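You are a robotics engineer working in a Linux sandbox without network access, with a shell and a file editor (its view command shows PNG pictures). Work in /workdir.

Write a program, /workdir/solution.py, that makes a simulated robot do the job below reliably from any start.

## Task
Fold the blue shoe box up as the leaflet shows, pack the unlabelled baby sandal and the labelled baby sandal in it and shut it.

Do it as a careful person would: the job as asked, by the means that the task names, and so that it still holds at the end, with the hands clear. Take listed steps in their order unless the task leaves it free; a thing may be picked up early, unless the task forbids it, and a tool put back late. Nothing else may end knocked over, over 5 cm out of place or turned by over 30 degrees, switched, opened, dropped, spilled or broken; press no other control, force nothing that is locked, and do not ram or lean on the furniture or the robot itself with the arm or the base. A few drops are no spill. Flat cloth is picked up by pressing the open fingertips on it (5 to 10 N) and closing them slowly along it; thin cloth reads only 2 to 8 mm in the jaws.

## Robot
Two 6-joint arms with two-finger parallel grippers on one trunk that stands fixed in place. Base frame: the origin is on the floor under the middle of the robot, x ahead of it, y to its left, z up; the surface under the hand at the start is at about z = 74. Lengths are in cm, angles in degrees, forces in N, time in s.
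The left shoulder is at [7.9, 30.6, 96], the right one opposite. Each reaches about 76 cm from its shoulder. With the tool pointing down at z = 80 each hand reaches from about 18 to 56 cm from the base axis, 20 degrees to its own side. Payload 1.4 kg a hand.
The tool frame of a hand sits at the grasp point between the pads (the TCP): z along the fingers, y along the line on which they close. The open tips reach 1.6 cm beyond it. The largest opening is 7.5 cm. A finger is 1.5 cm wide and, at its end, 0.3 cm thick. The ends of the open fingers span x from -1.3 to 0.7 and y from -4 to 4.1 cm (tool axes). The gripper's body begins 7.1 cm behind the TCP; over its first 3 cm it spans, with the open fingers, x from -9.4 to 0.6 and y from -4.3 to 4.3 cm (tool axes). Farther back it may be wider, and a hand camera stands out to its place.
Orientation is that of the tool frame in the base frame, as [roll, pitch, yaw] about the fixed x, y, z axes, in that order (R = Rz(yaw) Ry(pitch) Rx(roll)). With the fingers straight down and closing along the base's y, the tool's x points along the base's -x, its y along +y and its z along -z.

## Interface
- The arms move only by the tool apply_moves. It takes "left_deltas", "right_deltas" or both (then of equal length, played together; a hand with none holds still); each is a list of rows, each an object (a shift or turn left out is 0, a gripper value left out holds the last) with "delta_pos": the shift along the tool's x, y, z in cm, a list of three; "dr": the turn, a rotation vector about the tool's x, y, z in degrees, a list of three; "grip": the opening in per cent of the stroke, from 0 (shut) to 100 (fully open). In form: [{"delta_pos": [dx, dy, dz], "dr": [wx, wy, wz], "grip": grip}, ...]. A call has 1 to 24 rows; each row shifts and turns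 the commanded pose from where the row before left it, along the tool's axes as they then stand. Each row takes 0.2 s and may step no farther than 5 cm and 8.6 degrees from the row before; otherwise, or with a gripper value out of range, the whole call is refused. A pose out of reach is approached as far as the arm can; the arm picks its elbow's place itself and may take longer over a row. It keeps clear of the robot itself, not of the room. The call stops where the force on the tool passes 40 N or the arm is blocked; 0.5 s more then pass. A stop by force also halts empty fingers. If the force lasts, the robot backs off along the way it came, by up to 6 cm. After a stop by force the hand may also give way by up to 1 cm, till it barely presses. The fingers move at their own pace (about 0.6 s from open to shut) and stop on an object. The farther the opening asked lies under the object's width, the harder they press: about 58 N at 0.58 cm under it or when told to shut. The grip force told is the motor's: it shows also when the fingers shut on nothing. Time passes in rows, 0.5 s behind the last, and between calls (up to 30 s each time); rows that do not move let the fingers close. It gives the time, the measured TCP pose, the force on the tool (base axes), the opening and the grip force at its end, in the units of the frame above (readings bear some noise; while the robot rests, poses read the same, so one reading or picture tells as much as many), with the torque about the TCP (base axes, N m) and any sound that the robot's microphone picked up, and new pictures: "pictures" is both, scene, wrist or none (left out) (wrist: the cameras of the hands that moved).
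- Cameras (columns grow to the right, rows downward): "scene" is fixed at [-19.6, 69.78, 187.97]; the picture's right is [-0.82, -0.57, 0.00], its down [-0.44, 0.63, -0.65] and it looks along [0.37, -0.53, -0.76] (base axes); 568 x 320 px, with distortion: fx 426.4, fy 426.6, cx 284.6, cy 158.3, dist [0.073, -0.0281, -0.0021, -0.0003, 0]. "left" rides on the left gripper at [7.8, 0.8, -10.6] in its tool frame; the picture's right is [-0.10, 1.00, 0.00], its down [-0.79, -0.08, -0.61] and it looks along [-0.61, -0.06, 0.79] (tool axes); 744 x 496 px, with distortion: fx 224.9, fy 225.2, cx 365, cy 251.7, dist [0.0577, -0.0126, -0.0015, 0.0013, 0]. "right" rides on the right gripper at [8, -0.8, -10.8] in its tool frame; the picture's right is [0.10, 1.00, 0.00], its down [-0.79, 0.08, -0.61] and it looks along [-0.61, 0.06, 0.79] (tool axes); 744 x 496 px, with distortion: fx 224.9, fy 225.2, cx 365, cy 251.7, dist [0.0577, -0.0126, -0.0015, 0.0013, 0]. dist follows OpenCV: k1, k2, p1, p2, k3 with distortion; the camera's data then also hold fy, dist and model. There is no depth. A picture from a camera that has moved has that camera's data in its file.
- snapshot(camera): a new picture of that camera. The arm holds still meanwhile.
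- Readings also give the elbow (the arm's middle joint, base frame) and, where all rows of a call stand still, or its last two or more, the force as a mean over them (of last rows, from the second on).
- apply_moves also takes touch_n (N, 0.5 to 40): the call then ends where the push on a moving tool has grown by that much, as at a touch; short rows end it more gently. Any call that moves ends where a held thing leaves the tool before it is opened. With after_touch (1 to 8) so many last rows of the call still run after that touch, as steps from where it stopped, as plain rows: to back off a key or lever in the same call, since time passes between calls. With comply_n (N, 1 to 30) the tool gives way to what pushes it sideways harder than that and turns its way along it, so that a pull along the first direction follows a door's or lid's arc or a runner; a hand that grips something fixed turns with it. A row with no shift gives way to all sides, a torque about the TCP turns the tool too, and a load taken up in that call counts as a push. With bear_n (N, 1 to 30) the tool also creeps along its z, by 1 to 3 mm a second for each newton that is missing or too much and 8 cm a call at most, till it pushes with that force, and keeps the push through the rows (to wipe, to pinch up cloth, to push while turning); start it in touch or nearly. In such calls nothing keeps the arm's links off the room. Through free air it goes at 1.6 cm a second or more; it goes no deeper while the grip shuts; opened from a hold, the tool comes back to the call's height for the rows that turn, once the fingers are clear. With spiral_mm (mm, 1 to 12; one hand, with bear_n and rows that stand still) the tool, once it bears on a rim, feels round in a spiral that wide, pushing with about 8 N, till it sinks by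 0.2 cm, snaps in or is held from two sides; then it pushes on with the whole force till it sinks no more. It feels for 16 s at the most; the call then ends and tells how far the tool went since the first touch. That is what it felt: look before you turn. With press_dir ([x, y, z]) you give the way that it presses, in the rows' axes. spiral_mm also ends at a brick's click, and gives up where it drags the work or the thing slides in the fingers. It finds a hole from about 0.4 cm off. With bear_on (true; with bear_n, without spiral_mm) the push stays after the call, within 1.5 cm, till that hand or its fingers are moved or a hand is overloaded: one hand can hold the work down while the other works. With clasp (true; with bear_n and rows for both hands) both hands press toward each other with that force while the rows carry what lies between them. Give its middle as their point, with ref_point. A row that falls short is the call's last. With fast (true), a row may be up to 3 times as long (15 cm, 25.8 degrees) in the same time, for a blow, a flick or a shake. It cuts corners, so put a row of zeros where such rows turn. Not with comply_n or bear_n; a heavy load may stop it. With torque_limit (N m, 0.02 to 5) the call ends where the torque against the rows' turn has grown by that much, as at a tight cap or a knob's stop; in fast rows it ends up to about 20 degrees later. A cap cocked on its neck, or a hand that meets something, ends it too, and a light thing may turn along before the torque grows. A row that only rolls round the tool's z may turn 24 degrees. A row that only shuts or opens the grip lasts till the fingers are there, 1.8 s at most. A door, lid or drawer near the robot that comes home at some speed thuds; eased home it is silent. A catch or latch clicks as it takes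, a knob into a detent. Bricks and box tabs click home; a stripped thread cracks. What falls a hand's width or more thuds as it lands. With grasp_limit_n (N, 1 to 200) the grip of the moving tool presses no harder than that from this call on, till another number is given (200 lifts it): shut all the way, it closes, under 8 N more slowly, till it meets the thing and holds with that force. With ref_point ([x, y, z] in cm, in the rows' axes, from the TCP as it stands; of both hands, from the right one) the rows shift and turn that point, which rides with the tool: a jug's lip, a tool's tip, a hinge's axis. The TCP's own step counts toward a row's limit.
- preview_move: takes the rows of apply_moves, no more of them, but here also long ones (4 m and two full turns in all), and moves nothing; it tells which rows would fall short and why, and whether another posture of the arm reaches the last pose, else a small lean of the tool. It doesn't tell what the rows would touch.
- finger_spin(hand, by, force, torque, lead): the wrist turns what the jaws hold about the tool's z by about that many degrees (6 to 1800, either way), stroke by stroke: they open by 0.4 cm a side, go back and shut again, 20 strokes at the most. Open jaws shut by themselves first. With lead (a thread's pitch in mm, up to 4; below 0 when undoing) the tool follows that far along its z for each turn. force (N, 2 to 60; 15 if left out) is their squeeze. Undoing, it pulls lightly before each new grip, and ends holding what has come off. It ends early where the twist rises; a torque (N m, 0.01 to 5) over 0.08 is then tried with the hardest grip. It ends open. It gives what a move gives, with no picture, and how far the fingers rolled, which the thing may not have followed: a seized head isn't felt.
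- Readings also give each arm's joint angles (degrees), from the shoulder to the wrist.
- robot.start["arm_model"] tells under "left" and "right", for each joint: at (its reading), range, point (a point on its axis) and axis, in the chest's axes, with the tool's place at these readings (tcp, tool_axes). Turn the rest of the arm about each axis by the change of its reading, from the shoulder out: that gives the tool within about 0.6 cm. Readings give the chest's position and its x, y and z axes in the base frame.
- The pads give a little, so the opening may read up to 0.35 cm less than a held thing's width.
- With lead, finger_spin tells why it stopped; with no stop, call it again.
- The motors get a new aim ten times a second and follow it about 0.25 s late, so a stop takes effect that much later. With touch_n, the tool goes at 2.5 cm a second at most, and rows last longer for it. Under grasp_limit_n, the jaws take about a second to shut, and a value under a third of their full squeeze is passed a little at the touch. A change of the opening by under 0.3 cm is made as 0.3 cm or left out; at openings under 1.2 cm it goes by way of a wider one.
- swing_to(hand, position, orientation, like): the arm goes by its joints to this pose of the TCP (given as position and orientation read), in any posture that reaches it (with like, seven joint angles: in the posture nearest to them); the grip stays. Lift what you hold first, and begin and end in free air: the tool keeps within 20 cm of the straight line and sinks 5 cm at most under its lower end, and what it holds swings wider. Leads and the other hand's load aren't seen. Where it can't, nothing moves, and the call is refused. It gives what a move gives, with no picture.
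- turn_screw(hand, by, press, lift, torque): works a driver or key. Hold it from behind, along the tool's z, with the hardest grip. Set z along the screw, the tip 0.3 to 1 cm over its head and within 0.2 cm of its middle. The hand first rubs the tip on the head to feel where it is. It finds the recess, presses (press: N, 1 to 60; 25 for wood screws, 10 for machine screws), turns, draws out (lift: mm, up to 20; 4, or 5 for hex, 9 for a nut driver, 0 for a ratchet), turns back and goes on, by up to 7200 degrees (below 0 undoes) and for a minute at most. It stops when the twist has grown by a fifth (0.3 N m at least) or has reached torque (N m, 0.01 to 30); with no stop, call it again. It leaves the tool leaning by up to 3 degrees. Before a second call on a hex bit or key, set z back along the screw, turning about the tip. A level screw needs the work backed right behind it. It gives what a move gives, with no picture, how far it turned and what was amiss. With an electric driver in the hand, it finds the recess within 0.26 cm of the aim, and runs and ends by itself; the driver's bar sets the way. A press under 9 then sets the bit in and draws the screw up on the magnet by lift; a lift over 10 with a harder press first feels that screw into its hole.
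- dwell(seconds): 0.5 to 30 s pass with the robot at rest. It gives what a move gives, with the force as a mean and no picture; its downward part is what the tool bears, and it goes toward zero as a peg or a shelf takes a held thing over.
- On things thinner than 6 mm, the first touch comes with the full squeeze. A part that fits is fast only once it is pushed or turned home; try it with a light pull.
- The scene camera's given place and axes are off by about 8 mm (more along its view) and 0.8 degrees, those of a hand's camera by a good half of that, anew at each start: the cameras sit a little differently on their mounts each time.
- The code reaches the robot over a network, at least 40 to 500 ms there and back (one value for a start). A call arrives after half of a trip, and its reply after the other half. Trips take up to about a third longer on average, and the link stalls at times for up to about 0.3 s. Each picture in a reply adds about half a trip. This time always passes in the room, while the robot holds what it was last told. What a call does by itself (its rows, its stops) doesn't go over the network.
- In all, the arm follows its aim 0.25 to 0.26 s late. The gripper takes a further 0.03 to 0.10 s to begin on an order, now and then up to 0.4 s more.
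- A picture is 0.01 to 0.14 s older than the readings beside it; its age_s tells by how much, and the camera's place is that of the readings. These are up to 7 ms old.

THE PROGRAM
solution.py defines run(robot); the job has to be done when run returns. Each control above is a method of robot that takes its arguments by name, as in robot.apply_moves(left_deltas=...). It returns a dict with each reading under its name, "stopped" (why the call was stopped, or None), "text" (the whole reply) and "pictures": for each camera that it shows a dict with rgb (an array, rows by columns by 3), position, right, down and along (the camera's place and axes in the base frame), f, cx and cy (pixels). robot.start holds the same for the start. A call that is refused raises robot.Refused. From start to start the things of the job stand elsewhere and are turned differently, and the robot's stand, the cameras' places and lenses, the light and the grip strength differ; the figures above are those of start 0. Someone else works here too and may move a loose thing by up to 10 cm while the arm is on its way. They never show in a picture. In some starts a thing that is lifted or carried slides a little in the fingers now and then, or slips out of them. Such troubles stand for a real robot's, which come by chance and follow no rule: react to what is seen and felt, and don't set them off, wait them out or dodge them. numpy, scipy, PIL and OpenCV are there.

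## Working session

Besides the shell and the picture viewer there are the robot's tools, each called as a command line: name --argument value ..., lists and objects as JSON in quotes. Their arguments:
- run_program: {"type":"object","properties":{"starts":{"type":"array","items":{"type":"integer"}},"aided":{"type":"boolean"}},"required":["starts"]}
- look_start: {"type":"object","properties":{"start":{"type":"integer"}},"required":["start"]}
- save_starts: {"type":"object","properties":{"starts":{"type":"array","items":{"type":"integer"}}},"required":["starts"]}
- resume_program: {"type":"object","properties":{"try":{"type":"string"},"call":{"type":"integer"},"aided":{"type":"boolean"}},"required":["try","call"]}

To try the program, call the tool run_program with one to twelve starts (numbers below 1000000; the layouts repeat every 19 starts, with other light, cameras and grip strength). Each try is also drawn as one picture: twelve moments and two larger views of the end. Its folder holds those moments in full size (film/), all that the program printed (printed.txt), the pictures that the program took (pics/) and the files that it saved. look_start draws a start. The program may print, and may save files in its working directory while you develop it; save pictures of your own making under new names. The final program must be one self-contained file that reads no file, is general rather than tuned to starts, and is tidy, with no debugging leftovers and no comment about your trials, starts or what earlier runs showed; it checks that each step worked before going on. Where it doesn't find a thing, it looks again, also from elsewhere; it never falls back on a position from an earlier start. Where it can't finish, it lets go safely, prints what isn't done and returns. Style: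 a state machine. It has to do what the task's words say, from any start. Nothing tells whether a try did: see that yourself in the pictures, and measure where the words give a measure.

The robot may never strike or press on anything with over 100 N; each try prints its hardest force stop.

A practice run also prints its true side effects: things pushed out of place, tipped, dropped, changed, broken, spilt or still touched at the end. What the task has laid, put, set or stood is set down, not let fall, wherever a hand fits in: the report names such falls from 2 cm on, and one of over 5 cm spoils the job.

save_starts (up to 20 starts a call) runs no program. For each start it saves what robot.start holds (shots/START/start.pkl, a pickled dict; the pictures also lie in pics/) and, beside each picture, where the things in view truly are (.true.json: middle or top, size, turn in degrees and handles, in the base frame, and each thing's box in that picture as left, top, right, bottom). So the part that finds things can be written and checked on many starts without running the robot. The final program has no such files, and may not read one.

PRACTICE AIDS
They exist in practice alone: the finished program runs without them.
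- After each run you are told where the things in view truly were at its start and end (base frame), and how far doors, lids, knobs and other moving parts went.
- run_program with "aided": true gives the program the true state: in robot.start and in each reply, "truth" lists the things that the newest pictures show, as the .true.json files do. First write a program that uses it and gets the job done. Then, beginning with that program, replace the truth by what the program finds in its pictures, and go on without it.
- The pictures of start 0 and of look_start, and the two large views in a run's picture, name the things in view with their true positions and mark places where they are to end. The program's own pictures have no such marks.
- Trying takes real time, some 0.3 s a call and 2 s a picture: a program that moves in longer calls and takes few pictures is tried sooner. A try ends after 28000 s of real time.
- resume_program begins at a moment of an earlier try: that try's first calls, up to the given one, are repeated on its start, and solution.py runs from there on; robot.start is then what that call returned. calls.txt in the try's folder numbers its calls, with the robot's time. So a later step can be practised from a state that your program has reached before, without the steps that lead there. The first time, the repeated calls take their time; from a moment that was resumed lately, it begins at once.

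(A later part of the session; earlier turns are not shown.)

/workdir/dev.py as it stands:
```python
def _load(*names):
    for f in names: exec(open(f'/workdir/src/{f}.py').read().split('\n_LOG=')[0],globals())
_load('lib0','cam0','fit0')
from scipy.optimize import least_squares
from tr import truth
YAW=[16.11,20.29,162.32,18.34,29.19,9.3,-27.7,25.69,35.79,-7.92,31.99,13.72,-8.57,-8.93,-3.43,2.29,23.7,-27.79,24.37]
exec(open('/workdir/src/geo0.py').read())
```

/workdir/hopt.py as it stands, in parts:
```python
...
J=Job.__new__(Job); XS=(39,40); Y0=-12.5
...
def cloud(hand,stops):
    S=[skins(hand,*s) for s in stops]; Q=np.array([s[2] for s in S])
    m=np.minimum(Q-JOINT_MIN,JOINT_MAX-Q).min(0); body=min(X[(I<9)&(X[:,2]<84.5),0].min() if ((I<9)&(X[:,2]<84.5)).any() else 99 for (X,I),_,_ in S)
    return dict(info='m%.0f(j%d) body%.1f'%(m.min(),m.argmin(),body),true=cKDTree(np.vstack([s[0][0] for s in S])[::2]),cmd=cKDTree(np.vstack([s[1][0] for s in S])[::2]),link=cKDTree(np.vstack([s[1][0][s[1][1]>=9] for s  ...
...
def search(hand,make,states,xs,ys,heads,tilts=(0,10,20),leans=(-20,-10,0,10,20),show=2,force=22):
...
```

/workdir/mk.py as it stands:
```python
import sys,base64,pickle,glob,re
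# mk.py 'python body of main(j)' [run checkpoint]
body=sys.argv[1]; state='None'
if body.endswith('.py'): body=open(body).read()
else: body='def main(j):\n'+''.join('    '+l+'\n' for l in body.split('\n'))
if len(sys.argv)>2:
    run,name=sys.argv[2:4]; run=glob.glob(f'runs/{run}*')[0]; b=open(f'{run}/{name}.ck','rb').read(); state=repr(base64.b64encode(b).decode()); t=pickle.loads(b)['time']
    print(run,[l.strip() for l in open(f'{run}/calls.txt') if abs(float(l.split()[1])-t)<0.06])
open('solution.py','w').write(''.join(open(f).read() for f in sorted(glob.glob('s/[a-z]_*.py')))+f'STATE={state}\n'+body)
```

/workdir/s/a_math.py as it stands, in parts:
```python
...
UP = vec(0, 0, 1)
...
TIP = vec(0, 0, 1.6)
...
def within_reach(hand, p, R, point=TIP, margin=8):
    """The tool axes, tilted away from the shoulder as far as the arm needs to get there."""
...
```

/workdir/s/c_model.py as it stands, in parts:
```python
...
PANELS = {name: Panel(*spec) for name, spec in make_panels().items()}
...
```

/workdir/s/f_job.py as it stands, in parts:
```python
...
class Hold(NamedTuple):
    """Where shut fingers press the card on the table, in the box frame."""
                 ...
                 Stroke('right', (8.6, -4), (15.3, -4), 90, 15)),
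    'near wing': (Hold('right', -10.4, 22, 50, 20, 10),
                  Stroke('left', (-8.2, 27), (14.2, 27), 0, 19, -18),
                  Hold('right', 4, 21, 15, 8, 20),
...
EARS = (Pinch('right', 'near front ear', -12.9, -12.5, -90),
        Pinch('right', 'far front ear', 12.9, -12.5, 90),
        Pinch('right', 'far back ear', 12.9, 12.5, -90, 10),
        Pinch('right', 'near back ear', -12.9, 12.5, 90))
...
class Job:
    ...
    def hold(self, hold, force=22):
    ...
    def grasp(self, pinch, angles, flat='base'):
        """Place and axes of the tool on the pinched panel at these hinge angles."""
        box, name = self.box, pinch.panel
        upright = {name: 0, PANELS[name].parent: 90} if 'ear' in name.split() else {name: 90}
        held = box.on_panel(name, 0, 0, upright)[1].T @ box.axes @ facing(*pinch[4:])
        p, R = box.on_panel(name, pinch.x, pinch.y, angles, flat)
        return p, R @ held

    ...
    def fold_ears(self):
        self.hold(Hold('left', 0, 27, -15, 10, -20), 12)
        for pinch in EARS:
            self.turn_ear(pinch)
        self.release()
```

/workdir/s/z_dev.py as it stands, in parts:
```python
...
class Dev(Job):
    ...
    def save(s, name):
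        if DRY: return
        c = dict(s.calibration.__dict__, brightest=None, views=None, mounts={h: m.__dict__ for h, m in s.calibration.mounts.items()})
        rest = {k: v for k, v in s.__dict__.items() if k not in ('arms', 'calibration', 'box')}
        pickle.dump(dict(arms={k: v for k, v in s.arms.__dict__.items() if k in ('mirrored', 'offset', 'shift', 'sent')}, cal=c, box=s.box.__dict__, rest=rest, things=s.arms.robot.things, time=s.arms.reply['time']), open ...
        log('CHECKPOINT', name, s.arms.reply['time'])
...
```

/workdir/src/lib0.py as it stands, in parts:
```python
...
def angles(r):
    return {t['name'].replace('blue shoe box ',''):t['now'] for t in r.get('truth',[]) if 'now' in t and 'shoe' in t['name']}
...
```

```bash
cd /workdir; cat s/c_model.py s/d_fit.py; cat dry.py; cat lg.sh
```

```text
# ---------------------------------------------------------------- cameras

class Camera:
    def __init__(self, p, R, lens, size):
        self.p, self.R, self.lens, self.size = p, R, lens, size

    @classmethod
    def of(cls, shot):
        lens = vec(shot['f'], shot['fy'], shot['cx'], shot['cy'], *shot['dist'])
        R = np.column_stack([shot['right'], shot['down'], shot['along']])
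        return cls(vec(*shot['position']), R, lens, shot['rgb'].shape[1::-1])

    def mirrored(self):
        lens = self.lens.copy()
        lens[2], lens[7] = self.size[0] - 1 - lens[2], -lens[7]
        return Camera(FLIP @ self.p, FLIP @ self.R * vec(-1, 1, 1), lens, self.size)

    def moved(self, change):
        return Camera(self.p + change[:3], from_rotvec(change[3:6]) @ self.R, self.lens, self.size)

    def on(self, p, R):
        """This camera, carried by a frame with the pose p, R."""
        return Camera(p + R @ self.p, R @ self.R, self.lens, self.size)

    def within(self, p, R):
        """This camera, expressed in a frame with the pose p, R."""
        return self.on(-R.T @ p, R.T)

    def project(self, points):
        fx, fy, cx, cy, k1, k2, p1, p2, k3 = self.lens
        local = (points - self.p) @ self.R
        x, y = np.moveaxis(local[..., :2] / np.maximum(local[..., 2:], 1e-3), -1, 0)
        r2 = np.minimum(x * x + y * y, 4.5)
        gain = 1 + r2 * (k1 + r2 * (k2 + r2 * k3))
        return np.stack([(x * gain + 2 * p1 * x * y + p2 * (r2 + 2 * x * x)) * fx + cx,
                         (y * gain + 2 * p2 * x * y + p1 * (r2 + 2 * y * y)) * fy + cy], -1)

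    def rays(self, pixels):
        fx, fy, cx, cy = self.lens[:4]
        matrix = np.array([[fx, 0, cx], [0, fy, cy], [0, 0, 1]])
        flat = cv2.undistortPointsIter(np.asarray(pixels, float).reshape(-1, 1, 2), matrix,
                                       self.lens[4:], None, None, (3, 30, 1e-7)).reshape(-1, 2)
        return np.column_stack([flat, np.ones(len(flat))]) @ self.R.T


# ---------------------------------------------------------------- the box

CARD = 0.17


def both_halves(*corners):
    return list(corners) + [(-x, y) for x, y in corners[::-1]]


def make_panels():
    """Name: (parent, outward direction, corners) on the flat blank; the hinge is at corner 0."""
    panels = {
        'base': (None, None, both_halves((8.62, -9.05), (8.62, 9.06))),
        'front wall': ('base', (0, -1), both_halves((8.6, -9.05), (8.6, -15.7))),
        'wall top': ('front wall', (0, -1), both_halves((8.35, -15.7), (8.35, -16.3))),
        'inner wall': ('wall top', (0, -1), both_halves((8.35, -16.3), (8.0, -22.8))),
        'back wall': ('base', (0, 1), both_halves((8.6, 9.06), (8.6, 15.72))),
        'lid': ('back wall', (0, 1), both_halves((8.23, 15.72), (8.23, 32.98))),
        'flap': ('lid', (0, 1), both_halves((7.9, 32.98), (6.7, 38.9)))}
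    side = [(8.62, -8.73), (15.3, -8.73), (15.3, 8.73), (8.62, 8.73)]
    ear = [(8.9, 8.76), (15.2, 8.76), (15.2, 12.95), (14.35, 14.76), (8.9, 14.76)]
    wing = [(8.23, 16.15), (9.4, 16.45), (10.6, 17.3), (11.8, 18.6), (13.0, 20.4), (14.2, 22.7),
            (14.2, 30.2), (8.23, 32.6)]
    for name, sx in (('near', -1), ('far', 1)):
        panels[name + ' side'] = ('base', (sx, 0), [(sx * x, y) for x, y in side])
        panels[name + ' wing'] = ('lid', (sx, 0), [(sx * x, y) for x, y in wing])
        for end, sy in (('front', -1), ('back', 1)):
            panels['%s %s ear' % (name, end)] = (name + ' side', (0, sy),
                                                 [(sx * x, sy * y) for x, y in ear])
    return panels


class Panel:
    def __init__(self, parent, out, corners):
        self.parent = parent
        self.corners = np.column_stack([corners, np.zeros(len(corners))])
        self.hinge = self.corners[0]
        self.out = vec(*out, 0) if parent else None
        self.axis = np.cross(self.out, UP) if parent else None
        sides = np.roll(self.corners, -1, 0) - self.corners
        lengths = np.linalg.norm(sides, axis=1)
        normals = np.cross(sides / lengths[:, None], UP)
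        self.normals = normals * np.sign(normals[0] @ (self.hinge - self.corners.mean(0)))
        self.limits = (self.normals * self.corners).sum(1)
        marks = [(corner + side * part, normal)
                 for corner, side, normal, length in zip(self.corners, sides, self.normals, lengths)
                 if length > 1.1 for part in sweep(0.4, length - 0.4, 0.6) / length]
        self.rim, self.rim_normals = map(np.array, zip(*marks))

    def distances(self, frame, origin, rays):
        """How many ray lengths from the origin each ray meets this panel, if at all."""
        p, R = frame
        origin, rays = R.T @ (origin - p), rays @ R
        far = -origin[2] / (rays[:, 2] + 1e-12)
        inside = ((origin + rays * far[:, None]) @ self.normals.T <= self.limits).all(1)
        return np.where(inside & (far > 0), far, np.inf)


PANELS = {name: Panel(*spec) for name, spec in make_panels().items()}
HINGES = list(PANELS)[1:]


def panel_frames(angles):
    """The pose of each panel in the box frame."""
    frames = {'base': (UP * CARD / 2, np.eye(3))}
    for name in HINGES:
        panel = PANELS[name]
        p, R = frames[panel.parent]
        turn = from_rotvec(panel.axis * angles[name])
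        frames[name] = p + R @ (panel.hinge - turn @ panel.hinge), R @ turn
    return frames


def carries(hinge, name):
    return name is not None and (name == hinge or carries(hinge, PANELS[name].parent))


class Box:
    """Where the box stands and how far each hinge is folded."""

    def __init__(self, x, y, yaw, table):
        self.origin, self.yaw = vec(x, y, table), yaw
        self.angles = dict.fromkeys(HINGES, 0.0)

    @property
    def axes(self):
        return rot_z(self.yaw)

    def at(self, *place):
        return self.origin + self.axes @ np.ravel(place)

    def local(self, p):
        return self.axes.T @ (p - self.origin)

    def on_panel(self, name, x, y, angles=None, flat='base'):
        """Where a point of the blank is, and the axes of its panel, while one panel lies flat."""
        frames = panel_frames({**self.angles, **(angles or {})})
        (p, R), (p0, R0) = frames[name], frames[flat]
        return self.at(R0.T @ (p + R @ vec(x, y, 0) - p0) + UP * CARD / 2), self.axes @ R0.T @ R

# ---------------------------------------------------------------- seeing the box

def colour_levels(rgb):
    """How much bluer than red each pixel is, plainly and relative to its brightness."""
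    red, blue = rgb[..., 0].astype(np.float32), rgb[..., 2].astype(np.float32)
    return blue - red, (blue - red) / (blue + red + 12)


def sample(image, pixels):
    pixels = pixels.astype(np.float32)
    return cv2.remap(image, pixels[..., 0], pixels[..., 1], cv2.INTER_LINEAR,
                     borderMode=cv2.BORDER_CONSTANT, borderValue=np.nan)


def nearest_card(frames, origin, rays):
    return np.min([PANELS[name].distances(frame, origin, rays)
                   for name, frame in frames.items()], 0)


def rim_points(camera, name, frame):
    """A panel's rim as the camera sees it, with the way across the rim at each point."""
    (p, R), panel = frame, PANELS[name]
    points, outs = p + panel.rim @ R.T, panel.rim_normals @ R.T
    across = np.cross(points - camera.p, np.cross(outs, R[:, 2]))
    across *= (np.sign((across * outs).sum(1)) / (np.linalg.norm(across, axis=1) + 1e-9))[:, None]
    return points + np.outer(np.sign(across @ R[:, 2]), R[:, 2]) * CARD / 2, across


def image_normals(camera, points, across):
    along = camera.project(points + 0.01 * np.cross(across, points - camera.p) / 20)
    pixels = camera.project(points)
    normals = (along - pixels)[:, ::-1] * vec(1, -1)
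    normals /= np.linalg.norm(normals, axis=1, keepdims=True) + 1e-12
    sense = np.sign(((camera.project(points + 0.01 * across) - pixels) * normals).sum(1))
    return pixels, normals * sense[:, None]


def silhouette(camera, frames):
    """The rim points that have no card behind them, their way out and their panels."""
    rims = [rim_points(camera, name, frame) for name, frame in frames.items()]
    points, across = (np.vstack(part) for part in zip(*rims))
    owners = np.repeat(list(frames), [len(rim[0]) for rim in rims])
    rays = points - camera.p
    beside = rays + across * 0.02 * np.linalg.norm(rays, axis=1, keepdims=True)
    free = np.isinf(nearest_card(frames, camera.p, beside)) & (rays @ camera.R[:, 2] > 3)
    return points[free], across[free], owners[free]


def find_edges(levels, pixels, normals, reach):
    """How far along each normal the blue ends on the table, and whether it does."""
    steps, gap = np.arange(-reach - 4, reach + 4.01, 0.5), 6
    plain, ratio = (sample(level, pixels[:, None] + steps[:, None] * normals[:, None])
                    for level in levels)
    crossing = (ratio[:, :-2 * gap] > 0.25) & (ratio[:, 2 * gap:] < -0.15)
    drop = np.nan_to_num(plain[:, gap - 2:-gap - 2] - plain[:, gap + 2:2 - gap]) * crossing
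    drop *= np.exp(-0.5 * (steps[gap:-gap] / (0.8 * reach)) ** 2)
    best, rows = drop.argmax(1), np.arange(len(drop))
    window = plain[rows[:, None], best[:, None] + np.arange(2 * gap + 1)]
    share = np.clip((window - window[:, -1:]) / (window[:, :1] - window[:, -1:] + 1e-6), 0, 1)
    offsets = steps[best] + 0.5 * (share.sum(1) - 0.5)
    return offsets, (drop[rows, best] > 8) & np.isfinite(offsets)


class Fit:
    """Camera pose and hinge angles that lay the box's silhouette on a picture.

    The camera is in the box frame; `spread` is the covariance of its shift and turn.
    """

    def __init__(self, rgb, camera, angles, spread, slack, reaches):
        levels = colour_levels(rgb)
        prior = np.diag([0] * 6 + [slack.get(name, 0.3) ** -2 for name in HINGES])
        prior[:6, :6] = np.linalg.inv(spread)
        self.change, self.count, self.error = np.zeros(len(prior)), 0, np.inf
        for reach in (*reaches, None):
            self.camera = camera.moved(self.change)
            self.angles = {name: angles[name] + more for name, more in zip(HINGES, self.change[6:])}
            if reach:
                self.refine(levels, prior, reach)

    def refine(self, levels, prior, reach):
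        camera, frames = self.camera, panel_frames(self.angles)
        points, across, owners = silhouette(camera, frames)
        pixels, normals = image_normals(camera, points, across)
        offsets, found = find_edges(levels, pixels, normals, reach)
        self.count = found.sum()
        if self.count < 10:
            return
        points, pixels, normals = points[found], pixels[found], normals[found]
        offsets, owners = offsets[found], owners[found]
        slope = np.column_stack([((camera.project(points + 1e-3 * e) - pixels) * normals).sum(1)
                                 for e in np.eye(3)]) / 1e-3
        columns = [-slope, -np.radians(np.cross(points - camera.p, slope))]
        for name in HINGES:
            (p, R), panel = frames[name], PANELS[name]
            motion = np.radians(np.cross(R @ panel.axis, points - p - R @ panel.hinge))
            columns.append((motion * slope).sum(1)
                           * np.isin(owners, [n for n in PANELS if carries(name, n)]))
        jacobian, scale, step = np.column_stack(columns), max(reach / 5, 0.6), 0 * self.change
        for _ in range(4):
            misses = jacobian @ step - offsets
            weights = 1 / (scale ** 2 + misses ** 2)
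            self.sureness = jacobian.T @ (jacobian * weights[:, None]) + prior
            step = step - np.linalg.solve(self.sureness, jacobian.T @ (weights * misses)
                                          + prior @ (self.change + step))
        self.change = self.change + step
        self.error = np.sqrt(np.minimum((jacobian @ step - offsets) ** 2, 4).mean())


# ---------------------------------------------------------------- calibrating the arms

OPEN_TIPS = np.array([[0.7, 3.9, 1.45], [0.7, -3.9, 1.45]])


def find_fingertip(bright, guess):
    """The pixel of a dark fingertip's point near the guess, or None."""
    x0, y0 = int(guess[0]) - 24, int(guess[1]) - 24
    patch = cv2.GaussianBlur(bright[y0:y0 + 48, x0:x0 + 48].astype(np.float32), (0, 0), 0.6)
    patch = cv2.resize(patch, None, fx=4, fy=4, interpolation=cv2.INTER_CUBIC)
    dark = np.percentile(patch[-24:], 12)
    behind = cv2.dilate(cv2.medianBlur(np.clip(patch, 0, 255).astype(np.uint8), 9),
                        np.ones((25, 25)))
    mask = patch < dark + np.maximum(0.5 * (behind - dark), 14)
    count, labels, stats, _ = cv2.connectedComponentsWithStats(mask.astype(np.uint8))
    rising = [k for k in range(1, count) if stats[k, 1] + stats[k, 3] == 192 and stats[k, 4] > 500]
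    if not rising:
        return None
    finger = max(rising, key=lambda k: stats[k, 4])
    top = stats[finger, 1]
    columns = np.nonzero(labels[top + 4:top + 24] == finger)[1]
    if not (8 < top < 160 and 200 < len(columns) < 900):
        return None
    return vec(x0 + (columns.mean() + 0.5) / 4 - 0.5, y0 + top / 4 - 0.5)


class Calibration:
    """Finds joint offsets, camera mounts and the table's height from views of the flat blank."""

    LIKELY = vec(1.2, 3, 3, 3.5, 2, 3.5, 0.45, 0.45, 0.45, 0.45, 0.45, 0.45)
    VIEW_NOISE = np.diag(vec(0.15, 0.15, 0.12, 0.25, 0.25, 0.17) ** 2)

    def __init__(self, arms):
        self.errors = {hand: np.zeros(12) for hand in SIDE}
        self.mounts, self.brightest, self.views, self.places, self.table = {}, {}, [], [], 74.0
        for hand in SIDE:
            rgb, camera = arms.seen(arms.robot.start['pictures'][arms.real(hand)])
            start = arms.reflect(read_pose(arms.robot.start, arms.real(hand)))
            self.mounts[hand], self.brightest[hand] = camera.within(*start), rgb.max(2)

    def camera(self, hand, joints, errors=None):
        errors = self.errors[hand] if errors is None else errors
        return self.mounts[hand].moved(errors[6:]).on(*forward(hand, joints + errors[:6]))

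    def add_view(self, hand, joints, rgb):
        """Takes in a view of the blank at its latest place, made with open jaws."""
        x, y, yaw = self.places[-1]
        camera = self.camera(hand, joints).within(vec(x, y, self.table), rot_z(yaw))
        fit = Fit(rgb, camera, dict.fromkeys(HINGES, 0), np.diag(vec(3, 3, 3, 8, 8, 8) ** 2), {},
                  (40, 30, 20, 14, 8, 5, 3, 3))
        self.brightest[hand] = np.maximum(self.brightest[hand], rgb.max(2))
        good = fit.count > 70 and fit.error < 0.9
        if good:
            spread = 4 * np.linalg.inv(fit.sureness)[:6, :6] + self.VIEW_NOISE
            self.views.append((hand, joints, len(self.places) - 1, fit.camera,
                               np.linalg.inv(np.linalg.cholesky(spread))))
        return good

    def solve(self):
        tips = {hand: [find_fingertip(self.brightest[hand], pixel)
                       for pixel in self.mounts[hand].project(OPEN_TIPS)] for hand in SIDE}

        def unpack(values):
            return dict(zip(SIDE, values[:24].reshape(2, 12))), values[24], values[25:].reshape(-1, 3)

        def misses(values):
            errors, table, places = unpack(values)
            parts = [[(table - 74) / 0.3], ((places - self.places) / vec(10, 10, 30)).ravel()]
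            for hand in SIDE:
                expected = self.mounts[hand].moved(errors[hand][6:]).project(OPEN_TIPS)
                parts += [errors[hand] / self.LIKELY]
                parts += [(a - b) / 0.4 for a, b in zip(expected, tips[hand]) if b is not None]
            for hand, joints, index, seen, weight in self.views:
                x, y, yaw = places[index]
                camera = self.camera(hand, joints, errors[hand]).within(vec(x, y, table), rot_z(yaw))
                parts.append(weight @ np.r_[camera.p - seen.p, to_rotvec(camera.R @ seen.R.T)])
            return np.concatenate(parts)

        guess = np.r_[self.errors['left'], self.errors['right'], self.table, np.ravel(self.places)]
        best = least_squares(misses, guess, loss='soft_l1', f_scale=2, max_nfev=15)
        self.errors, self.table, places = unpack(best.x)
        self.places = list(places)

import sys,os,pickle,numpy as np,base64,warnings
from scipy.spatial.transform import Rotation as Rot
warnings.simplefilter('ignore')
os.makedirs('/tmp/dry',exist_ok=True); src=open('/workdir/solution.py').read(); os.chdir('/tmp/dry')
G={}; exec(compile(src,'/workdir/solution.py','exec'),G); st=int(sys.argv[1]) if len(sys.argv)>1 else 15
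LIM=float(sys.argv[2]) if len(sys.argv)>2 else 1.5
sys.path.insert(0,'/workdir'); from tr import truth
import dev as D
SEQ={}
def dry_angle(j,n):
    k=SEQ[n]=SEQ.get(n,-1)+1
    seq=[12,76] if "side" in n or "wing" in n else [0,78]
    return seq[min(k,len(seq)-1)]
G['DRY']=dry_angle
A=G['Arms']; order=A.order
class Pose(tuple): pass
def noforce(s,hand,point,p,R,force=None):
    o=Pose(order(s,hand,point,p,R,force*np.array([1,1,0]) if os.environ.get('SLIP') and force is not None else None))
    o.forced=order(s,hand,point,p,R,force); return o
A.order=noforce
from scipy.spatial import cKDTree
def linkgap(a,b):
    cut=lambda S:(S[0][S[1]>=9],S[1][S[1]>=9])
    return min(D.gap(cut(a),b),D.gap(a,cut(b)))
play=A.play; LAST={}
def checked(s,paths,**k):
    w=(9,); b=99
    for goals in list(zip(*paths.values()))[::-2][::-1]:
        for h,g in zip(paths,goals): LAST[h]=getattr(g,'forced',g)
        S={h:D.arm_skin(h,*LAST.get(h,s.sent[h]),s.width[h]) for h in ('left','right')}; w=min(w,linkgap(*S.values()))
        for h in paths: X,I=S[h]; b=min(b,X[(I<9)&(X[:,2]<84.5),0].min(initial=99))
    if b<18: print(where(),'| command body %.1f'%b)
    if w[0]<LIM+1: print(where(),'| command',float(w[0]),w[1:])
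    return play(s,paths,**k)
A.play=checked
def where():
    f=sys._getframe(); o=[]
    while f:
        if f.f_code.co_filename.endswith('solution.py') and isinstance(f.f_locals.get('self'),G['Job']): o.append(f.f_code.co_name+':'+str(f.f_lineno)+(' '+str(f.f_locals['name']) if 'name' in f.f_locals and not o else ''))
        f=f.f_back
    return ' < '.join(o[:3])
GRID={n:(lambda g:np.vstack([g[(g@P.normals.T<=P.limits).all(1)],P.rim]))(np.array([[x,y,0] for x in np.arange(-15.3,15.4,.6) for y in np.arange(-23,39,.6)])) for n,P in G['PANELS'].items()}
def cardtree():
    b=G['JOB'].box
    if b is None: return cKDTree(np.zeros((1,3)))
    return cKDTree(np.vstack([(GRID[n]@R.T+p)@b.axes.T+b.origin for n,(p,R) in G['panel_frames'](b.angles).items()]))
class Mock:
    class Refused(Exception): pass
    def __init__(s):
        s.start=pickle.load(open(f'/workdir/shots/{st}/start.pkl','rb')); s.start['truth']=list(truth(st).values()); s.t=0; s.n=0
        s.P={h:(np.array(s.start[h+'_position']),D.rpy(s.start[h+'_orientation'])) for h in ('left','right')}; s.w={'left':7.5,'right':7.5}
        if G.get('STATE'):
            d=pickle.loads(base64.b64decode(G['STATE'])); s.P=dict(d['arms']['sent']); s.start['truth']=list(d['things'].values()); s.start=s.reply()
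    def reply(s):
        r=dict(s.start); s.t+=.6; s.n+=1; r['time']=round(s.t,1)
        for h,(p,R) in s.P.items():
            r[h+'_position']=list(p); r[h+'_orientation']=list(Rot.from_matrix(R).as_euler('xyz',degrees=True)); r[h+'_width']=s.w[h]
        return r
    def swing_to(s,hand,position,orientation): s.P[hand]=(np.array(position),D.rpy(orientation)); return s.reply()
    def snapshot(s,camera): return s.reply()
    def dwell(s,seconds): s.t+=seconds; return s.reply()
    def apply_moves(s,**k):
        worst=(9,); cw=(9,); K=cardtree(); body=99; low=99; mq=99; a=G['JOB'].arms
        N=max(len(k.get(h+'_deltas',[])) for h in s.P); assert N<=24
        for i in range(N):
            for h in s.P:
                if h+'_deltas' not in k: continue
                r=k[h+'_deltas'][i]; p,R=s.P[h]; d=np.array(r.get('delta_pos',[0,0,0.])); w=np.array(r.get('dr',[0,0,0.]))
                assert np.linalg.norm(d)<=5 and np.linalg.norm(w)<=8.6,(d,w)
                s.P[h]=(p+R@d,R@Rot.from_rotvec(np.radians(w)).as_matrix()); s.w[h]=r.get('grip',s.w[h]/.075)*.075
                mq=min(mq,G['joint_margin'](G['inverse'](h,*s.P[h])))
            if i%2==0 or i==N-1:
                S={h:D.arm_skin(h,*(s.P[h] if a.mirrored else a.true_pose(h,s.P[h])),s.w[h]) for h in s.P}
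                worst=min(worst,D.gap(*S.values())+(i,))
                for h in S:
                    if h+'_deltas' in k:
                        X,I=S[h]; m=(I<9)&(X[:,2]<84.5)
                        if m.any(): body=min(body,X[m,0].min())
                        m=(I!=0)&(I!=2); d=K.query(X[m],distance_upper_bound=3)[0]; cw=min(cw,(round(d.min(),1),h,D.PART[I[m][d.argmin()]]))
                        low=min(low,X[(I>3)|(I==1)|(I==3),2].min())
        o=[]
        if worst[0]<LIM: o.append(f'hands {float(worst[0])} {worst[1:]}')
        if cw[0]<1.2: o.append(f'card {float(cw[0])} {cw[1:]}')
        if body<17.3: o.append(f'body x={body:.1f}')
        if low<76: o.append(f'low z={low:.1f}')
        if mq<3: o.append(f'joint {mq:.1f}')
        if o: print(where(),'|',*o)
        s.t+=.2*N
        return s.reply()
m=Mock()
try: G['run'](m); print('dry ok',m.n,'calls',round(m.t),'s')
except Exception:
    import traceback; print(traceback.format_exc()[-900:])
#!/bin/bash
d=$(ls -dt runs/*/ | head -1); echo $d; date +%T; grep -E "${1:-.}" $d/log.txt | cut -c1-${2:-260}
```

```bash
cd /workdir; cat hopt.py h2.py fm.py src/geo0.py; ls src runs | tr '\n' ' '
```

```text
# offline search for holder poses
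import sys,glob,numpy as np,itertools
import dev as D
from scipy.spatial import cKDTree
for f in sorted(glob.glob('s/[a-f]_*.py')): exec(open(f).read())
J=Job.__new__(Job); XS=(39,40); Y0=-12.5
def setx(x):
    global C
    C=J.box=Box(x,Y0,0,74)
setx(37.5)
def skins(hand,p,R,pt,w,F=None):
    q=inverse(hand,p-R@pt,R); a=D.arm_skin(hand,p-R@pt,R,w)
    if F is None: return a,a,q
    q=q+joint_give(hand,q,pt,F); return a,D.arm_skin(hand,*forward(hand,q),w),q
def cloud(hand,stops):
    S=[skins(hand,*s) for s in stops]; Q=np.array([s[2] for s in S])
    m=np.minimum(Q-JOINT_MIN,JOINT_MAX-Q).min(0); body=min(X[(I<9)&(X[:,2]<84.5),0].min() if ((I<9)&(X[:,2]<84.5)).any() else 99 for (X,I),_,_ in S)
    return dict(info='m%.0f(j%d) body%.1f'%(m.min(),m.argmin(),body),true=cKDTree(np.vstack([s[0][0] for s in S])[::2]),cmd=cKDTree(np.vstack([s[1][0] for s in S])[::2]),link=cKDTree(np.vstack([s[1][0][s[1][1]>=9] for s in S])))
def card(states):
    out=[]
    for A in states:
        F=panel_frames({**C.angles,**A}); p0,R0=F[A['flat']] if 'flat' in A else F['base']
        for n,(p,R) in F.items():
            P=PANELS[n]; g=np.array([[x,y,0] for x in np.arange(-15.3,15.4,.6) for y in np.arange(-23,39,.6)]); g=np.vstack([g[(g@P.normals.T<=P.limits).all(1)],P.rim])
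            X=(g@R.T+p-p0)@R0; out.append(X[X[:,2]>1.5]+C.origin)
    return np.vstack(out)
def look_stop(s):
    h,way,ln=J.arc(s); ab=h+way(0)*(s.length-2)+10*UP; return [(ab,within_reach(s.hand,ab,ln(0)),TIP,7.5)]
def pry_cloud(s,turn=.2,top=35):
    h,way,ln=J.arc(s)
    return cloud(s.hand,look_stop(s)+[(h+way(a)*(s.length+g),ln(-a*turn),s.pad(),0,-way(a)*f) for a,g,f in ((0,1,0),(3,0,5),(12,0,5),(24,0,5),(top,0,4),(top,0,0))])
def crease_cloud(s):
    h,way,ln=J.arc(s); L=s.length; R=ln(5)
    return cloud(s.hand,look_stop(s)+[(h+way(a)*r,R,s.pad(w),w,-way(0)*f) for a,r,w,f in ((0,L+1.3,7.5,0),(20,L-1,7.5,6.5),(45,L-1.5,7.5,6.5),(75,4.5,3,3.5),(105,4.5,3,3.5),(140,4.5,3,3),(66,10,3,0))])
def lift_cloud(s,top=42):
    h,way,ln=J.arc(s)
    return cloud(s.hand,[(h+way(a)*s.length+UP*z,ln(-a/6),TIP,w) for a,z,w in ((0,11,5),(0,4,5),(15,4,0),(30,4,0),(top,4,0))])
def search(hand,make,states,xs,ys,heads,tilts=(0,10,20),leans=(-20,-10,0,10,20),show=2,force=22):
    res={}; infos=[]
    for X0 in XS:
        setx(X0); T=make(); K=cKDTree(card(states)); infos.append(T['info'])
        for key in (itertools.product(xs,ys,heads,tilts,leans) if X0==XS[0] else sorted(res,key=lambda k:-res[k][0][0])[:40]):
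            x,y,h,t,l=key; p=C.at(x,y,.17); R=within_reach(hand,p,facing(h,t,l)); mq=min(joint_margin(inverse(hand,p+z*UP-R@TIP,R)) for z in (0,6))
            if mq<5: continue
            (X,I),(Xc,_),q=skins(hand,p,R,TIP,0,-force*UP); X=X[::3]; I=I[::3]; Xc=Xc[::3]
            if X[(I<9)&(X[:,2]<84.5),0].min()<18.5 or joint_margin(q)<3 or Xc[(I<9)&(Xc[:,2]<85.5),0].min()<18.7: continue
            d=lambda T,X:min(T.query(X,distance_upper_bound=6)[0].min(),6)
            g=d(T['true'],X); c=min(d(T['link'],Xc),d(T['cmd'],Xc[I>=9]),d(T['link'],X),d(T['cmd'],X[I>=9])); k=d(K,X)
            low=X[(I!=0)&(I!=2),2].min()-74
            res.setdefault(key,[]).append((min(g,4,c)+min(k,2.5)+min(low,2)-.02*np.hypot(t,l),g,c,k,mq))
    print('  ',*infos)
    for key in sorted((k for k in res if len(res[k])==len(XS)),key=lambda k:-min(r[0] for r in res[k]))[:show]: print('     Hold',hand,key,'hand %.1f cmd %.1f card %.1f margin %.0f'%tuple(np.min(res[key],0)[1:]))
sw=lambda n,base={}:[{**base,n:a} for a in (30,60,90,110,135)]
tl=lambda n,base={}:[{**base,n:a,'flat':n} for a in (20,42)]
LH=(-110,-90,-70,-50,-30,-10,10,30,60); RH=tuple(-x for x in LH)
def go(s,cl,states,xs,ys,**k):
    print(cl.__name__,tuple(s)); h=OTHER[s.hand]; search(h,lambda:cl(s),states,xs,ys,LH if h=='left' else RH,**k)

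def pinch_cloud(a):
    pin,states,flat,base=a; C.angles.update(base); P=[J.grasp(pin,s,flat) for s in states]; p,R=P[0]
    return cloud(pin.hand,[(p+8*UP,within_reach(pin.hand,p+8*UP,R),TIP,5),(p,R,TIP,5)]+[(p,R,TIP,0) for p,R in P])
from hopt import *
def cl(s,push,tl,top):
    h,way,ln=J.arc(s)
    return cloud(s.hand,look_stop(s)+[(h+way(a)*(s.length+g),ln(-min(a,tl)),s.pad(),0,-way(a)*f) for a,g,f in ((0,1,0),(3,0,push),(12,0,push),(24,0,push),(top,0,push),(top,0,0))])
if sys.argv[1]=='a':
  for x,l in ((-4,0),(-4,-10),(4,0)):
    print(x,l); s=Stroke('left',(x,32.98),(x,38.9),90,10,l); search('right',lambda:cl(s,8.5,15,38),sw('flap'),(-x*1.2,),(24,26),RH,show=2)
else:
  S={'near side':75,'far side':78,**{n:78 for n in HINGES if 'ear' in n.split()}}
  s=Stroke('right',(0,-9.05),(0,-22.8),-90,15); search('left',lambda:cl(s,6.5,22,40),sw('front wall',S)[:2],(0,-2),(2,4),LH,show=3)
import cv2,glob,sys,os,numpy as np
d=sorted(glob.glob('/workdir/runs/*/'),key=os.path.getmtime)[-1] if len(sys.argv)<3 else glob.glob(f'/workdir/runs/{sys.argv[2]}*/')[0]
f=sorted(glob.glob(d+'film/*')); ids=[int(x) for x in sys.argv[1].split(',')]; T=[]
for i in ids:
    im=cv2.imread(f[i]); im=cv2.resize(im[40:340,120:480],None,fx=1.3,fy=1.3); cv2.putText(im,os.path.basename(f[i]),(4,16),0,.5,(0,255,255),1); T.append(im)
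while len(T)%3 and len(T)>3: T.append(T[0]*0)
cv2.imwrite('/workdir/v/a.png',np.vstack([np.hstack(T[i:i+3]) for i in range(0,len(T),3)])); print([os.path.basename(x) for x in f])
from scipy.spatial import ConvexHull
def boxpts(x,y,z): return np.array([[a,b,c] for a in x for b in y for c in z],float)
def cyl(a,b,r,n=10):
    a,b=V(*a),V(*b); d=unit(b-a); u=unit(np.cross(d,[.3,.5,.8])); v=np.cross(d,u)
    return np.array([e+r*(np.cos(t)*u+np.sin(t)*v) for e in (a,b) for t in np.arange(n)*2*np.pi/n])
def finger_parts(w):
    out=[]
    for s in (1,-1):
        lower=[(.6,0,1.6),(-.7,0,1.6),(.6,.3,1.6),(-.7,.3,1.6),(.6,0,-3.2),(.6,1.7,-3.2),(-4.8,0,-3.2),(-4.8,1.7,-3.2)]
        upper=[(.6,0,-3.2),(.6,1.7,-3.2),(-4.8,0,-3.2),(-4.8,1.7,-3.2),(.6,0,-6.3),(.6,2.5,-6.3),(-9.6,0,-6.3),(-9.6,2.5,-6.3),(-9.6,0,-5.7),(-9.6,2.5,-5.7)]
        out+=[(np.array(P)+V(0,w/2,0))*V(1,s,1) for P in (lower,upper)]
    return out
def hand_parts(h,w):
    k=SIDE[h]
    return finger_parts(w)+[boxpts((-9.6,.6),(-4.5,4.5),(-8,-6.3)),cyl((-4.4,0,-8),(-4.4,0,-19.5),3),boxpts((-9.2,-7),(-2.5,2.5),(-10,-8)),
        boxpts((-2,9),(.8*k-.4,.8*k+.4),(-12.2,-11.4)),boxpts((7,11.5),(.8*k-2.3,.8*k+2.3),(-14,-9.5))]
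def arm_parts(h,p,R,w):
    q=ik(h,p,R); P=fk(h,q,True)[2]; A=rz(q[0])@ry(q[1]+q[2]+q[3]-180)
    return [X@R.T+p for X in hand_parts(h,w)]+[cyl(P[3]+A@V(3,0,0),P[3]+A@V(8.5,0,0),2.9),cyl(P[2]-A@V(0,4,0),P[2]+A@V(0,4,0),3.2),cyl(P[2],P[3]+A@V(5,0,0),2.5),cyl(P[1],P[2],3)]
def draw_parts(im,c,parts,col=(0,255,255),sc=1):
    for X in parts:
        H=ConvexHull(X)
        for i,(s,nb) in enumerate(zip(H.simplices,H.neighbors)):
            for k in range(3):
                if H.equations[i,:3]@H.equations[nb[k],:3]<.999:
                    a,b=X[s[(k+1)%3]],X[s[(k+2)%3]]; P=a+np.linspace(0,1,8)[:,None]*(b-a)
                    if ((P-c['p'])@c['R'][:,2]).min()>1: cv2.polylines(im,[np.round((project(c,P)+.5)*sc-.5).astype(np.int32)],False,col,1,cv2.LINE_AA)
from scipy.spatial import cKDTree
def skin(X,step=.7):
    H=ConvexHull(X); out=[]
    for s in H.simplices:
        a,b,c=X[s]; n=int(max(np.linalg.norm(b-a),np.linalg.norm(c-a),np.linalg.norm(c-b))/step)+1
        out+=[a+(b-a)*i/n+(c-a)*j/n for i in range(n+1) for j in range(n+1-i)]
    out=np.array(out); return out[np.unique(np.round(out/step*1.5),axis=0,return_index=True)[1]]
_SK={}
PART=['f1lo','f1up','f2lo','f2up','plate','cyl','bump','stalk','cam','phi','q5','link','fore','elbow']
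def arm_skin(h,p,R,w):
    key=(h,round(w,1))
    if key not in _SK:
        S=[skin(X) for X in hand_parts(h,w)]; _SK[key]=(np.vstack(S),np.concatenate([[i]*len(s) for i,s in enumerate(S)]))
    if 'arm' not in _SK: _SK['arm']=[skin(X,1) for X in (cyl((3,0,-7.4),(9.2,0,-7.4),3),cyl((0,-4,0),(0,4,0),3.2),cyl((0,0,0),(5,0,-7.4),2.5),cyl((0,0,0),(-20,0,0),4.3),cyl((-17,0,0),(-24.5,0,-6),4.5))]
    q=ik(h,p,R); P=fk(h,q,True)[2]; A=rz(q[0])@ry(q[1]+q[2]+q[3]-180); F=rz(q[0])@ry(q[1]+q[2]-90)
    S=[X@(A if i<3 else F).T+P[2] for i,X in enumerate(_SK['arm'])]
    return np.vstack([_SK[key][0]@R.T+p]+S),np.concatenate([_SK[key][1]]+[[9+i]*len(s) for i,s in enumerate(S)])
def gap(a,b):
    d,j=cKDTree(a[0]).query(b[0],distance_upper_bound=9); i=d.argmin()
    return (round(d[i],1),PART[a[1][j[i]]],PART[b[1][i]]) if d[i]<9 else (9,'','')
runs: 002_start2 003_start4 004_start4 005_start15 006_start13 006_start15 007_start15 008_start15 009_start15 010_start15 011_start15 012_start15 013_start15 014_start15 015_start15 016_start15 017_start15 018_start15 019_start15 020_start15 021_start15 022_start15 023_start15 024_start15 025_start15 026_start15 027_start15 028_start15 029_start15 030_start15 031_start15 032_start15 033_start15 034_start15 035_start15 036_start15 037_start15 038_start15 039_start15 040_start15  src: cal0.py cam0.py e1.py e2.py e3.py e4.py e5.py fit0.py geo0.py lib0.py 
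```

View /workdir/start0/pics/000_scene.png

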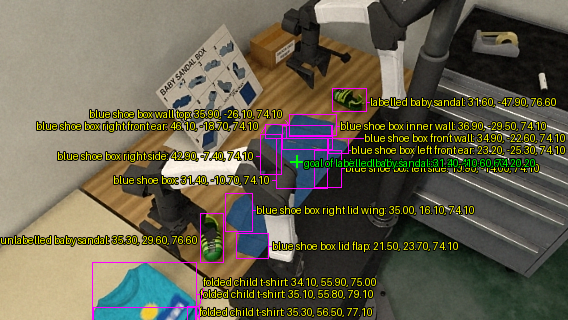

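```bash
cd /workdir; python3 - <<'E'
import re
s=open('s/f_job.py').read()
s=s.replace("self.hold(Hold('left', 0, 27, -15, 10, -20), 12)","self.hold(Hold('left', 2, 30, -50, 15, -10), 12)")
a=s.index(",\n    'near wing': (Hold"); b=s.index("}\nEARS")
s=s[:a]+s[b:]
open('s/f_job.py','w').write(s)
E
cat > m1.py <<'E'
def main(j):
    j.fold_ears(); j.save('ears')
E
python3 mk.py m1.py 036 up_far_side; python3 dry.py 15 | head -30; grep -E "CHECK|look" runs/036*/log.txt | tail -12 | cut -c1-220
```

```text
runs/036_start15 ['140 343.5 s apply_moves']
swing_by:918 < turn_ear:1002 < fold_ears:1012 | command 1.6 ('q5', 'cam')
swing_by:922 < turn_ear:1002 < fold_ears:1012 | command 1.8 ('phi', 'cam')
swing_by:922 < turn_ear:1002 < fold_ears:1012 | hands 0.1 ('bump', 'cam', 4)
swing_by:924 < turn_ear:1002 < fold_ears:1012 | hands 0.7 ('plate', 'cam', 0)
swing_by:926 < turn_ear:1002 < fold_ears:1012 | hands 0.7 ('plate', 'cam', 0)
dry ok 34 calls 95 s
look 16 l 276.4 (139, 0.48) off (0.2 0.5 1.2) box (39.7 -13.0 2.1) err (-0.5 -0.5 0.1) NS=72 | dA 
CHECKPOINT ajar_far_side 303.0
look 17 l 306.5 (182, 0.57) off (0.1 1.1 0.5) box (39.7 -12.7 2.0) err (-0.5 -0.2 0.0)  | dA 
look 18 r 314.5 (153, 0.44) off (-0.0 -1.7 -0.1) box (40.5 -12.7 2.1) err (0.3 -0.2 0.1) FS=9 | dA 
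look 19 r 333.7 (210, 0.55) off (-0.0 -1.8 0.1) box (40.2 -12.8 1.6) err (0.1 -0.3 -0.4) FS=77 | dA FWi=-3 NS=2
CHECKPOINT up_far_side 343.5
look 20 l 346.0 (248, 0.51) off (0.5 -0.4 0.0) box (39.4 -12.5 1.7) err (-0.7 -0.0 -0.3)  | dA NS=2
look 21 r 353.6 (100, 0.55) off (-0.1 -0.6 -1.5) box (40.3 -12.3 1.8) err (0.2 0.1 -0.2)  | dA NS=3
look 22 r 371.2 (182, 0.71) off (-0.3 -0.5 -1.6) box (40.6 -12.7 2.1) err (0.3 -0.3 0.1) NFE=78 | dA NW=4 NS=2
look 23 r 375.1 (165, 0.67) off (-0.2 -1.4 0.1) box (40.5 -12.9 2.3) err (0.2 -0.5 0.3)  | dA NS=3
look 24 r 392.7 (131, 0.77) off (-0.3 -0.6 -0.1) box (40.2 -12.9 2.0) err (0.1 -0.4 0.0) FFE=79 | dA FFE=3
look 25 r 396.9 (141, 0.59) off (-0.4 0.2 -1.6) box (40.4 -12.9 2.0) err (0.3 -0.4 0.0)  | dA NFE=3
```

```bash
cd /workdir; cat > h3.py <<'E'
from hopt import *
base={'near side':78,'far side':78}
def ears():
    C.angles.update(base); st=[]
    for pin in EARS:
        name,side=pin.panel,PANELS[pin.panel].parent
        P=[J.grasp(pin,{name:a,side:np.interp(a,(15,50),(88+pin.tilt,88))}) for a in (15,45,80,110,138)]; p,R=P[0]
        st+=[(p+8*UP,within_reach(pin.hand,p+8*UP,R),TIP,5),(p,R,TIP,5)]+[(p,R,TIP,0) for p,R in P]+[(P[2][0]+7*UP,P[2][1],TIP,4)]
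    return cloud('right',st)
search('left',ears,[base],(-4,0,5),(28,31,36),(-70,-50,-20,0,30,60),tilts=(0,15),leans=(-25,-10,0),show=6,force=12)
E
time python3 h3.py
```

```text
   m5(j5) body26.5 m6(j5) body27.5
     Hold left (-4, 36, 0, 0, 0) hand 5.3 cmd 5.3 card 6.0 margin 45
     Hold left (-4, 36, 30, 0, 0) hand 6.0 cmd 6.0 card 6.0 margin 46
     Hold left (0, 36, -20, 0, 0) hand 4.3 cmd 4.3 card 6.0 margin 40
     Hold left (0, 36, 0, 0, 0) hand 5.7 cmd 5.7 card 6.0 margin 40
     Hold left (0, 36, 30, 0, 0) hand 6.0 cmd 6.0 card 6.0 margin 41
     Hold left (5, 36, -20, 0, 0) hand 5.3 cmd 5.1 card 6.0 margin 33
real	0m3.356s
user	0m3.450s
sys	0m0.103s
```

```bash
cd /workdir; sed -i "s/self.hold(Hold('left', 2, 30, -50, 15, -10), 12)/self.hold(Hold('left', 0, 35, 10), 12)/" s/f_job.py; python3 mk.py m1.py 036 up_far_side; python3 dry.py 15 | head -30
```

```text
runs/036_start15 ['140 343.5 s apply_moves']
dry ok 34 calls 94 s
```

resume_program --try "036_start15" --call 140 --aided true

```text
start 15: the program ran to its end; ended at 448 s after 42 calls; force stops 0; side effects: none; picture: runs/041_start15/film.png
truly, at the start (base frame, cm): blue shoe box middle [36.0, -11.9, 74.1], turned 2.0 degrees; unlabelled baby sandal middle [31.0, 37.4, 76.6], turned -78.0 degrees; blue shoe box inside top [36.0, -11.7, 74.2], turned 2.0 degrees; labelled baby sandal middle [30.4, -47.1, 76.6], turned 114.0 degrees; folded child t-shirt middle [35.1, 60.8, 79.1], turned -90.0 degrees; blue shoe box lid flap middle [34.5, 23.9, 74.1], turned to 0.0 degrees (shut 90.0, open 0.0); folded child t-shirt middle [35.3, 61.5, 77.1], turned -89.0 degrees; folded child t-shirt middle [34.1, 60.9, 75.0], turned -91.0 degrees; tape dispenser middle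 [-7.0, -73.0, 99.6], turned -160.0 degrees; blue shoe box lid middle [35.0, 12.5, 74.1], turned to -0.0 degrees (shut 90.0, open 0.0); blue shoe box left lid wing middle [24.1, 12.4, 74.1], turned to -0.0 degrees (shut 90.0, open 0.0); blue shoe box inner wall middle [36.8, -31.4, 74.1], turned to -0.0 degrees (shut 90.0, open 0.0); blue shoe box left front ear middle [24.5, -24.1, 74.1], turned to -0.0 degrees (shut 90.0, open 0.0); blue shoe box wall top middle [36.6, -27.9, 74.1], turned to -0.0 degrees (shut 90.0, open 0.0); blue shoe box right lid wing middle [45.8, 13.3, 74.1], turned to 0.0 degrees (shut 90.0, open 0.0); blue shoe box front wall middle [36.5, -24.3, 74.1], turned to -0.0 degrees (shut 90.0, open 0.0)
truly, at the end (base frame, cm): blue shoe box middle [38.2, -12.7, 74.1], turned -1.0 degrees; unlabelled baby sandal middle [31.0, 37.4, 76.6], turned -78.0 degrees; blue shoe box inside top [38.2, -12.5, 74.2], turned -1.0 degrees; labelled baby sandal middle [30.4, -47.1, 76.6], turned 114.0 degrees; blue shoe box inner wall middle [37.8, -32.2, 74.3], turned to 0.8 degrees (shut 90.0, open 0.0); blue shoe box left front ear middle [31.1, -21.8, 78.2], turned to 79.5 degrees (shut 90.0, open 0.0); blue shoe box wall top middle [37.9, -28.7, 74.1], turned to 0.9 degrees (shut 90.0, open 0.0); blue shoe box front wall middle [38.0, -25.1, 74.1], turned to 0.1 degrees (shut 90.0, open 0.0); folded child t-shirt middle [35.1, 60.8, 79.1], turned -90.0 degrees; blue shoe box lid flap middle [39.0, 23.2, 74.1], turned to 0.0 degrees (shut 90.0, open 0.0); blue shoe box right front ear middle [44.5, -22.3, 78.0], turned to 76.7 degrees (shut 90.0, open 0.0); folded child t-shirt middle [35.3, 61.5, 77.1], turned -89.0 degrees; folded child t-shirt middle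 [34.1, 60.9, 75.0], turned -91.0 degrees; blue shoe box left side middle [28.5, -12.5, 77.3], turned to 71.5 degrees (shut 90.0, open 0.0); blue shoe box left lid wing middle [27.9, 12.3, 74.2], turned to 1.1 degrees (shut 90.0, open 0.0); blue shoe box lid middle [38.8, 11.7, 74.1], turned to -0.0 degrees (shut 90.0, open 0.0)
truly, parts that move: blue shoe box lid flap turns from 90 (shut) to 0 (open) degrees: 0 at the start, 0 to 0.4 on the way, 0 at the end; blue shoe box lid turns from 90 (shut) to 0 (open) degrees: -0 at the start, -0.5 to 1 on the way, -0 at the end; blue shoe box left lid wing turns from 90 (shut) to 0 (open) degrees: -0 at the start, -0 to 3.7 on the way, 1.1 at the end; blue shoe box inner wall turns from 90 (shut) to 0 (open) degrees: -0 at the start, -0.1 to 0.8 on the way, 0.8 at the end; blue shoe box left front ear turns from 90 (shut) to 0 (open) degrees: -0 at the start, -0 to 137.8 on the way, 79.5 at the end; blue shoe box wall top turns from 90 (shut) to 0 (open) degrees: -0 at the start, -0 to 0.9 on the way, 0.9 at the end; blue shoe box right lid wing turns from 90 (shut) to 0 (open) degrees: 0 at the start, -0.1 to 12.7 on the way, 12.5 at the end; blue shoe box front wall turns from 90 (shut) to 0 (open) degrees: -0 at the start, -2.1 to 0.9 on the way, 0.1 at the end
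```

```bash
cd /workdir; ./lg.sh . 200 | head -40; python3 fm.py 6,8,9,10,11,12 2>&1 | tail -1
```

```text
runs/041_start15/
03:08:11
look 20 l 345.8 (129, 0.62) off (0.8 -0.1 -0.4) box (39.1 -12.1 1.4) err (-1.0 0.4 -0.6)  | dA 
look 21 r 353.4 (108, 0.56) off (-0.1 -0.6 -1.6) box (40.2 -12.3 1.9) err (0.1 0.2 -0.1)  | dA NS=3
## pinched 357.2 tip (-8.0 -12.4 4.5) lag (0.2 0.1 -0.1) w 0.16 (40.0 -12.5 1.0 1.0) NFE=15 FWi=13 NS=87 FS=78
## swung 367.2 tip (-6.2 -6.3 5.0) lag (-0.1 0.3 -0.5) w 0.16 (40.0 -12.5 1.0 2.0) NFE=138 FWi=13 NS=89 FS=78
look 22 r 372.1 (199, 0.73) off (-0.3 -0.6 -1.4) box (40.1 -12.6 1.7) err (0.1 -0.1 0.7) NFE=80 | dA NW=4 NS=3
look 23 r 375.9 (181, 0.73) off (-0.2 -1.4 -0.2) box (40.2 -13.0 1.3) err (0.2 -0.5 0.3)  | dA NS=3
## pinched 379.7 tip (7.7 -12.3 4.0) lag (0.1 -0.0 0.4) w 0.16 (39.9 -12.5 1.0 0.0) NFE=80 FWi=13 FFE=15 NS=71 FS=90
## swung 389.7 tip (5.9 -6.0 4.5) lag (0.4 0.0 -0.1) w 0.16 (39.7 -12.5 1.0 1.0) NFE=80 FWi=12 FFE=133 NS=71 FS=88
look 24 r 394.7 (131, 0.76) off (-0.4 -0.6 -0.3) box (39.7 -12.8 1.2) err (0.0 -0.3 0.2) FFE=79 | dA FFE=2
look 25 r 399.1 (142, 0.61) off (-0.1 0.3 -2.8) box (40.2 -13.1 1.1) err (0.5 -0.6 0.1)  | dA NFE=3
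## pinched 402.9 tip (6.7 12.3 4.3) lag (0.4 0.1 -0.1) w 0.34 (38.6 -12.7 -1.0 1.0) NFE=80 FWi=12 FFE=77 NS=71 FBE=16 FS=92
## swung 412.8 tip (5.5 5.7 4.8) lag (0.8 0.3 -0.3) w 0.16 (38.7 -12.7 -1.0 3.0) NFE=80 FWi=12 FW=-2 FFE=77 NS=68 BW=2 FBE=139 FS=87
look 26 r 417.8 (135, 0.67) off (-0.3 0.0 -0.3) box (39.1 -13.2 -0.2) err (0.4 -0.5 0.8) FBE=83 | dA FFE=2 FBE=3
look 27 r 421.6 (134, 0.52) off (-0.1 -0.4 -1.1) box (39.1 -13.0 -0.6) err (0.4 -0.3 0.4)  | dA FWi=-2 NS=3 FBE=4
## pinched 425.6 tip (-8.0 12.5 4.7) lag (0.2 -0.2 -0.3) w 0.16 (38.2 -12.7 -1.0 0.0) NFE=80 FWi=12 FFE=77 NS=85 NBE=15 FBE=80 FS=78
## swung 435.5 tip (-6.6 6.0 4.7) lag (0.3 0.0 -0.3) w 0.16 (38.2 -12.7 -1.0 1.0) NFE=80 FWi=12 FFE=77 NS=86 NBE=137 FBE=80 FS=78
look 28 r 440.6 (229, 0.61) off (-0.5 0.3 -1.5) box (38.6 -12.9 -1.2) err (0.4 -0.2 -0.2) NBE=79 | dA FFE=2 NS=2 FBE=3
CHECKPOINT ears 448.1
IndexError: list index out of range
```

```bash
cd /workdir; python3 fm.py 5,7,9,10,11,11 2>&1 | tail -1; ls runs/041*/
```

```text
['00_60s.png', '01_80s.png', '02_100s.png', '03_125s.png', '04_151s.png', '05_180s.png', '06_204s.png', '07_239s.png', '08_284s.png', '09_338s.png', '10_399s.png', '11_448s.png']
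calls.txt
ears.ck
film
film.png
log.txt
pics
printed.txt
solution.py
view020.pkl
view021.pkl
view022.pkl
view023.pkl
view024.pkl
view025.pkl
view026.pkl
view027.pkl
view028.pkl
```

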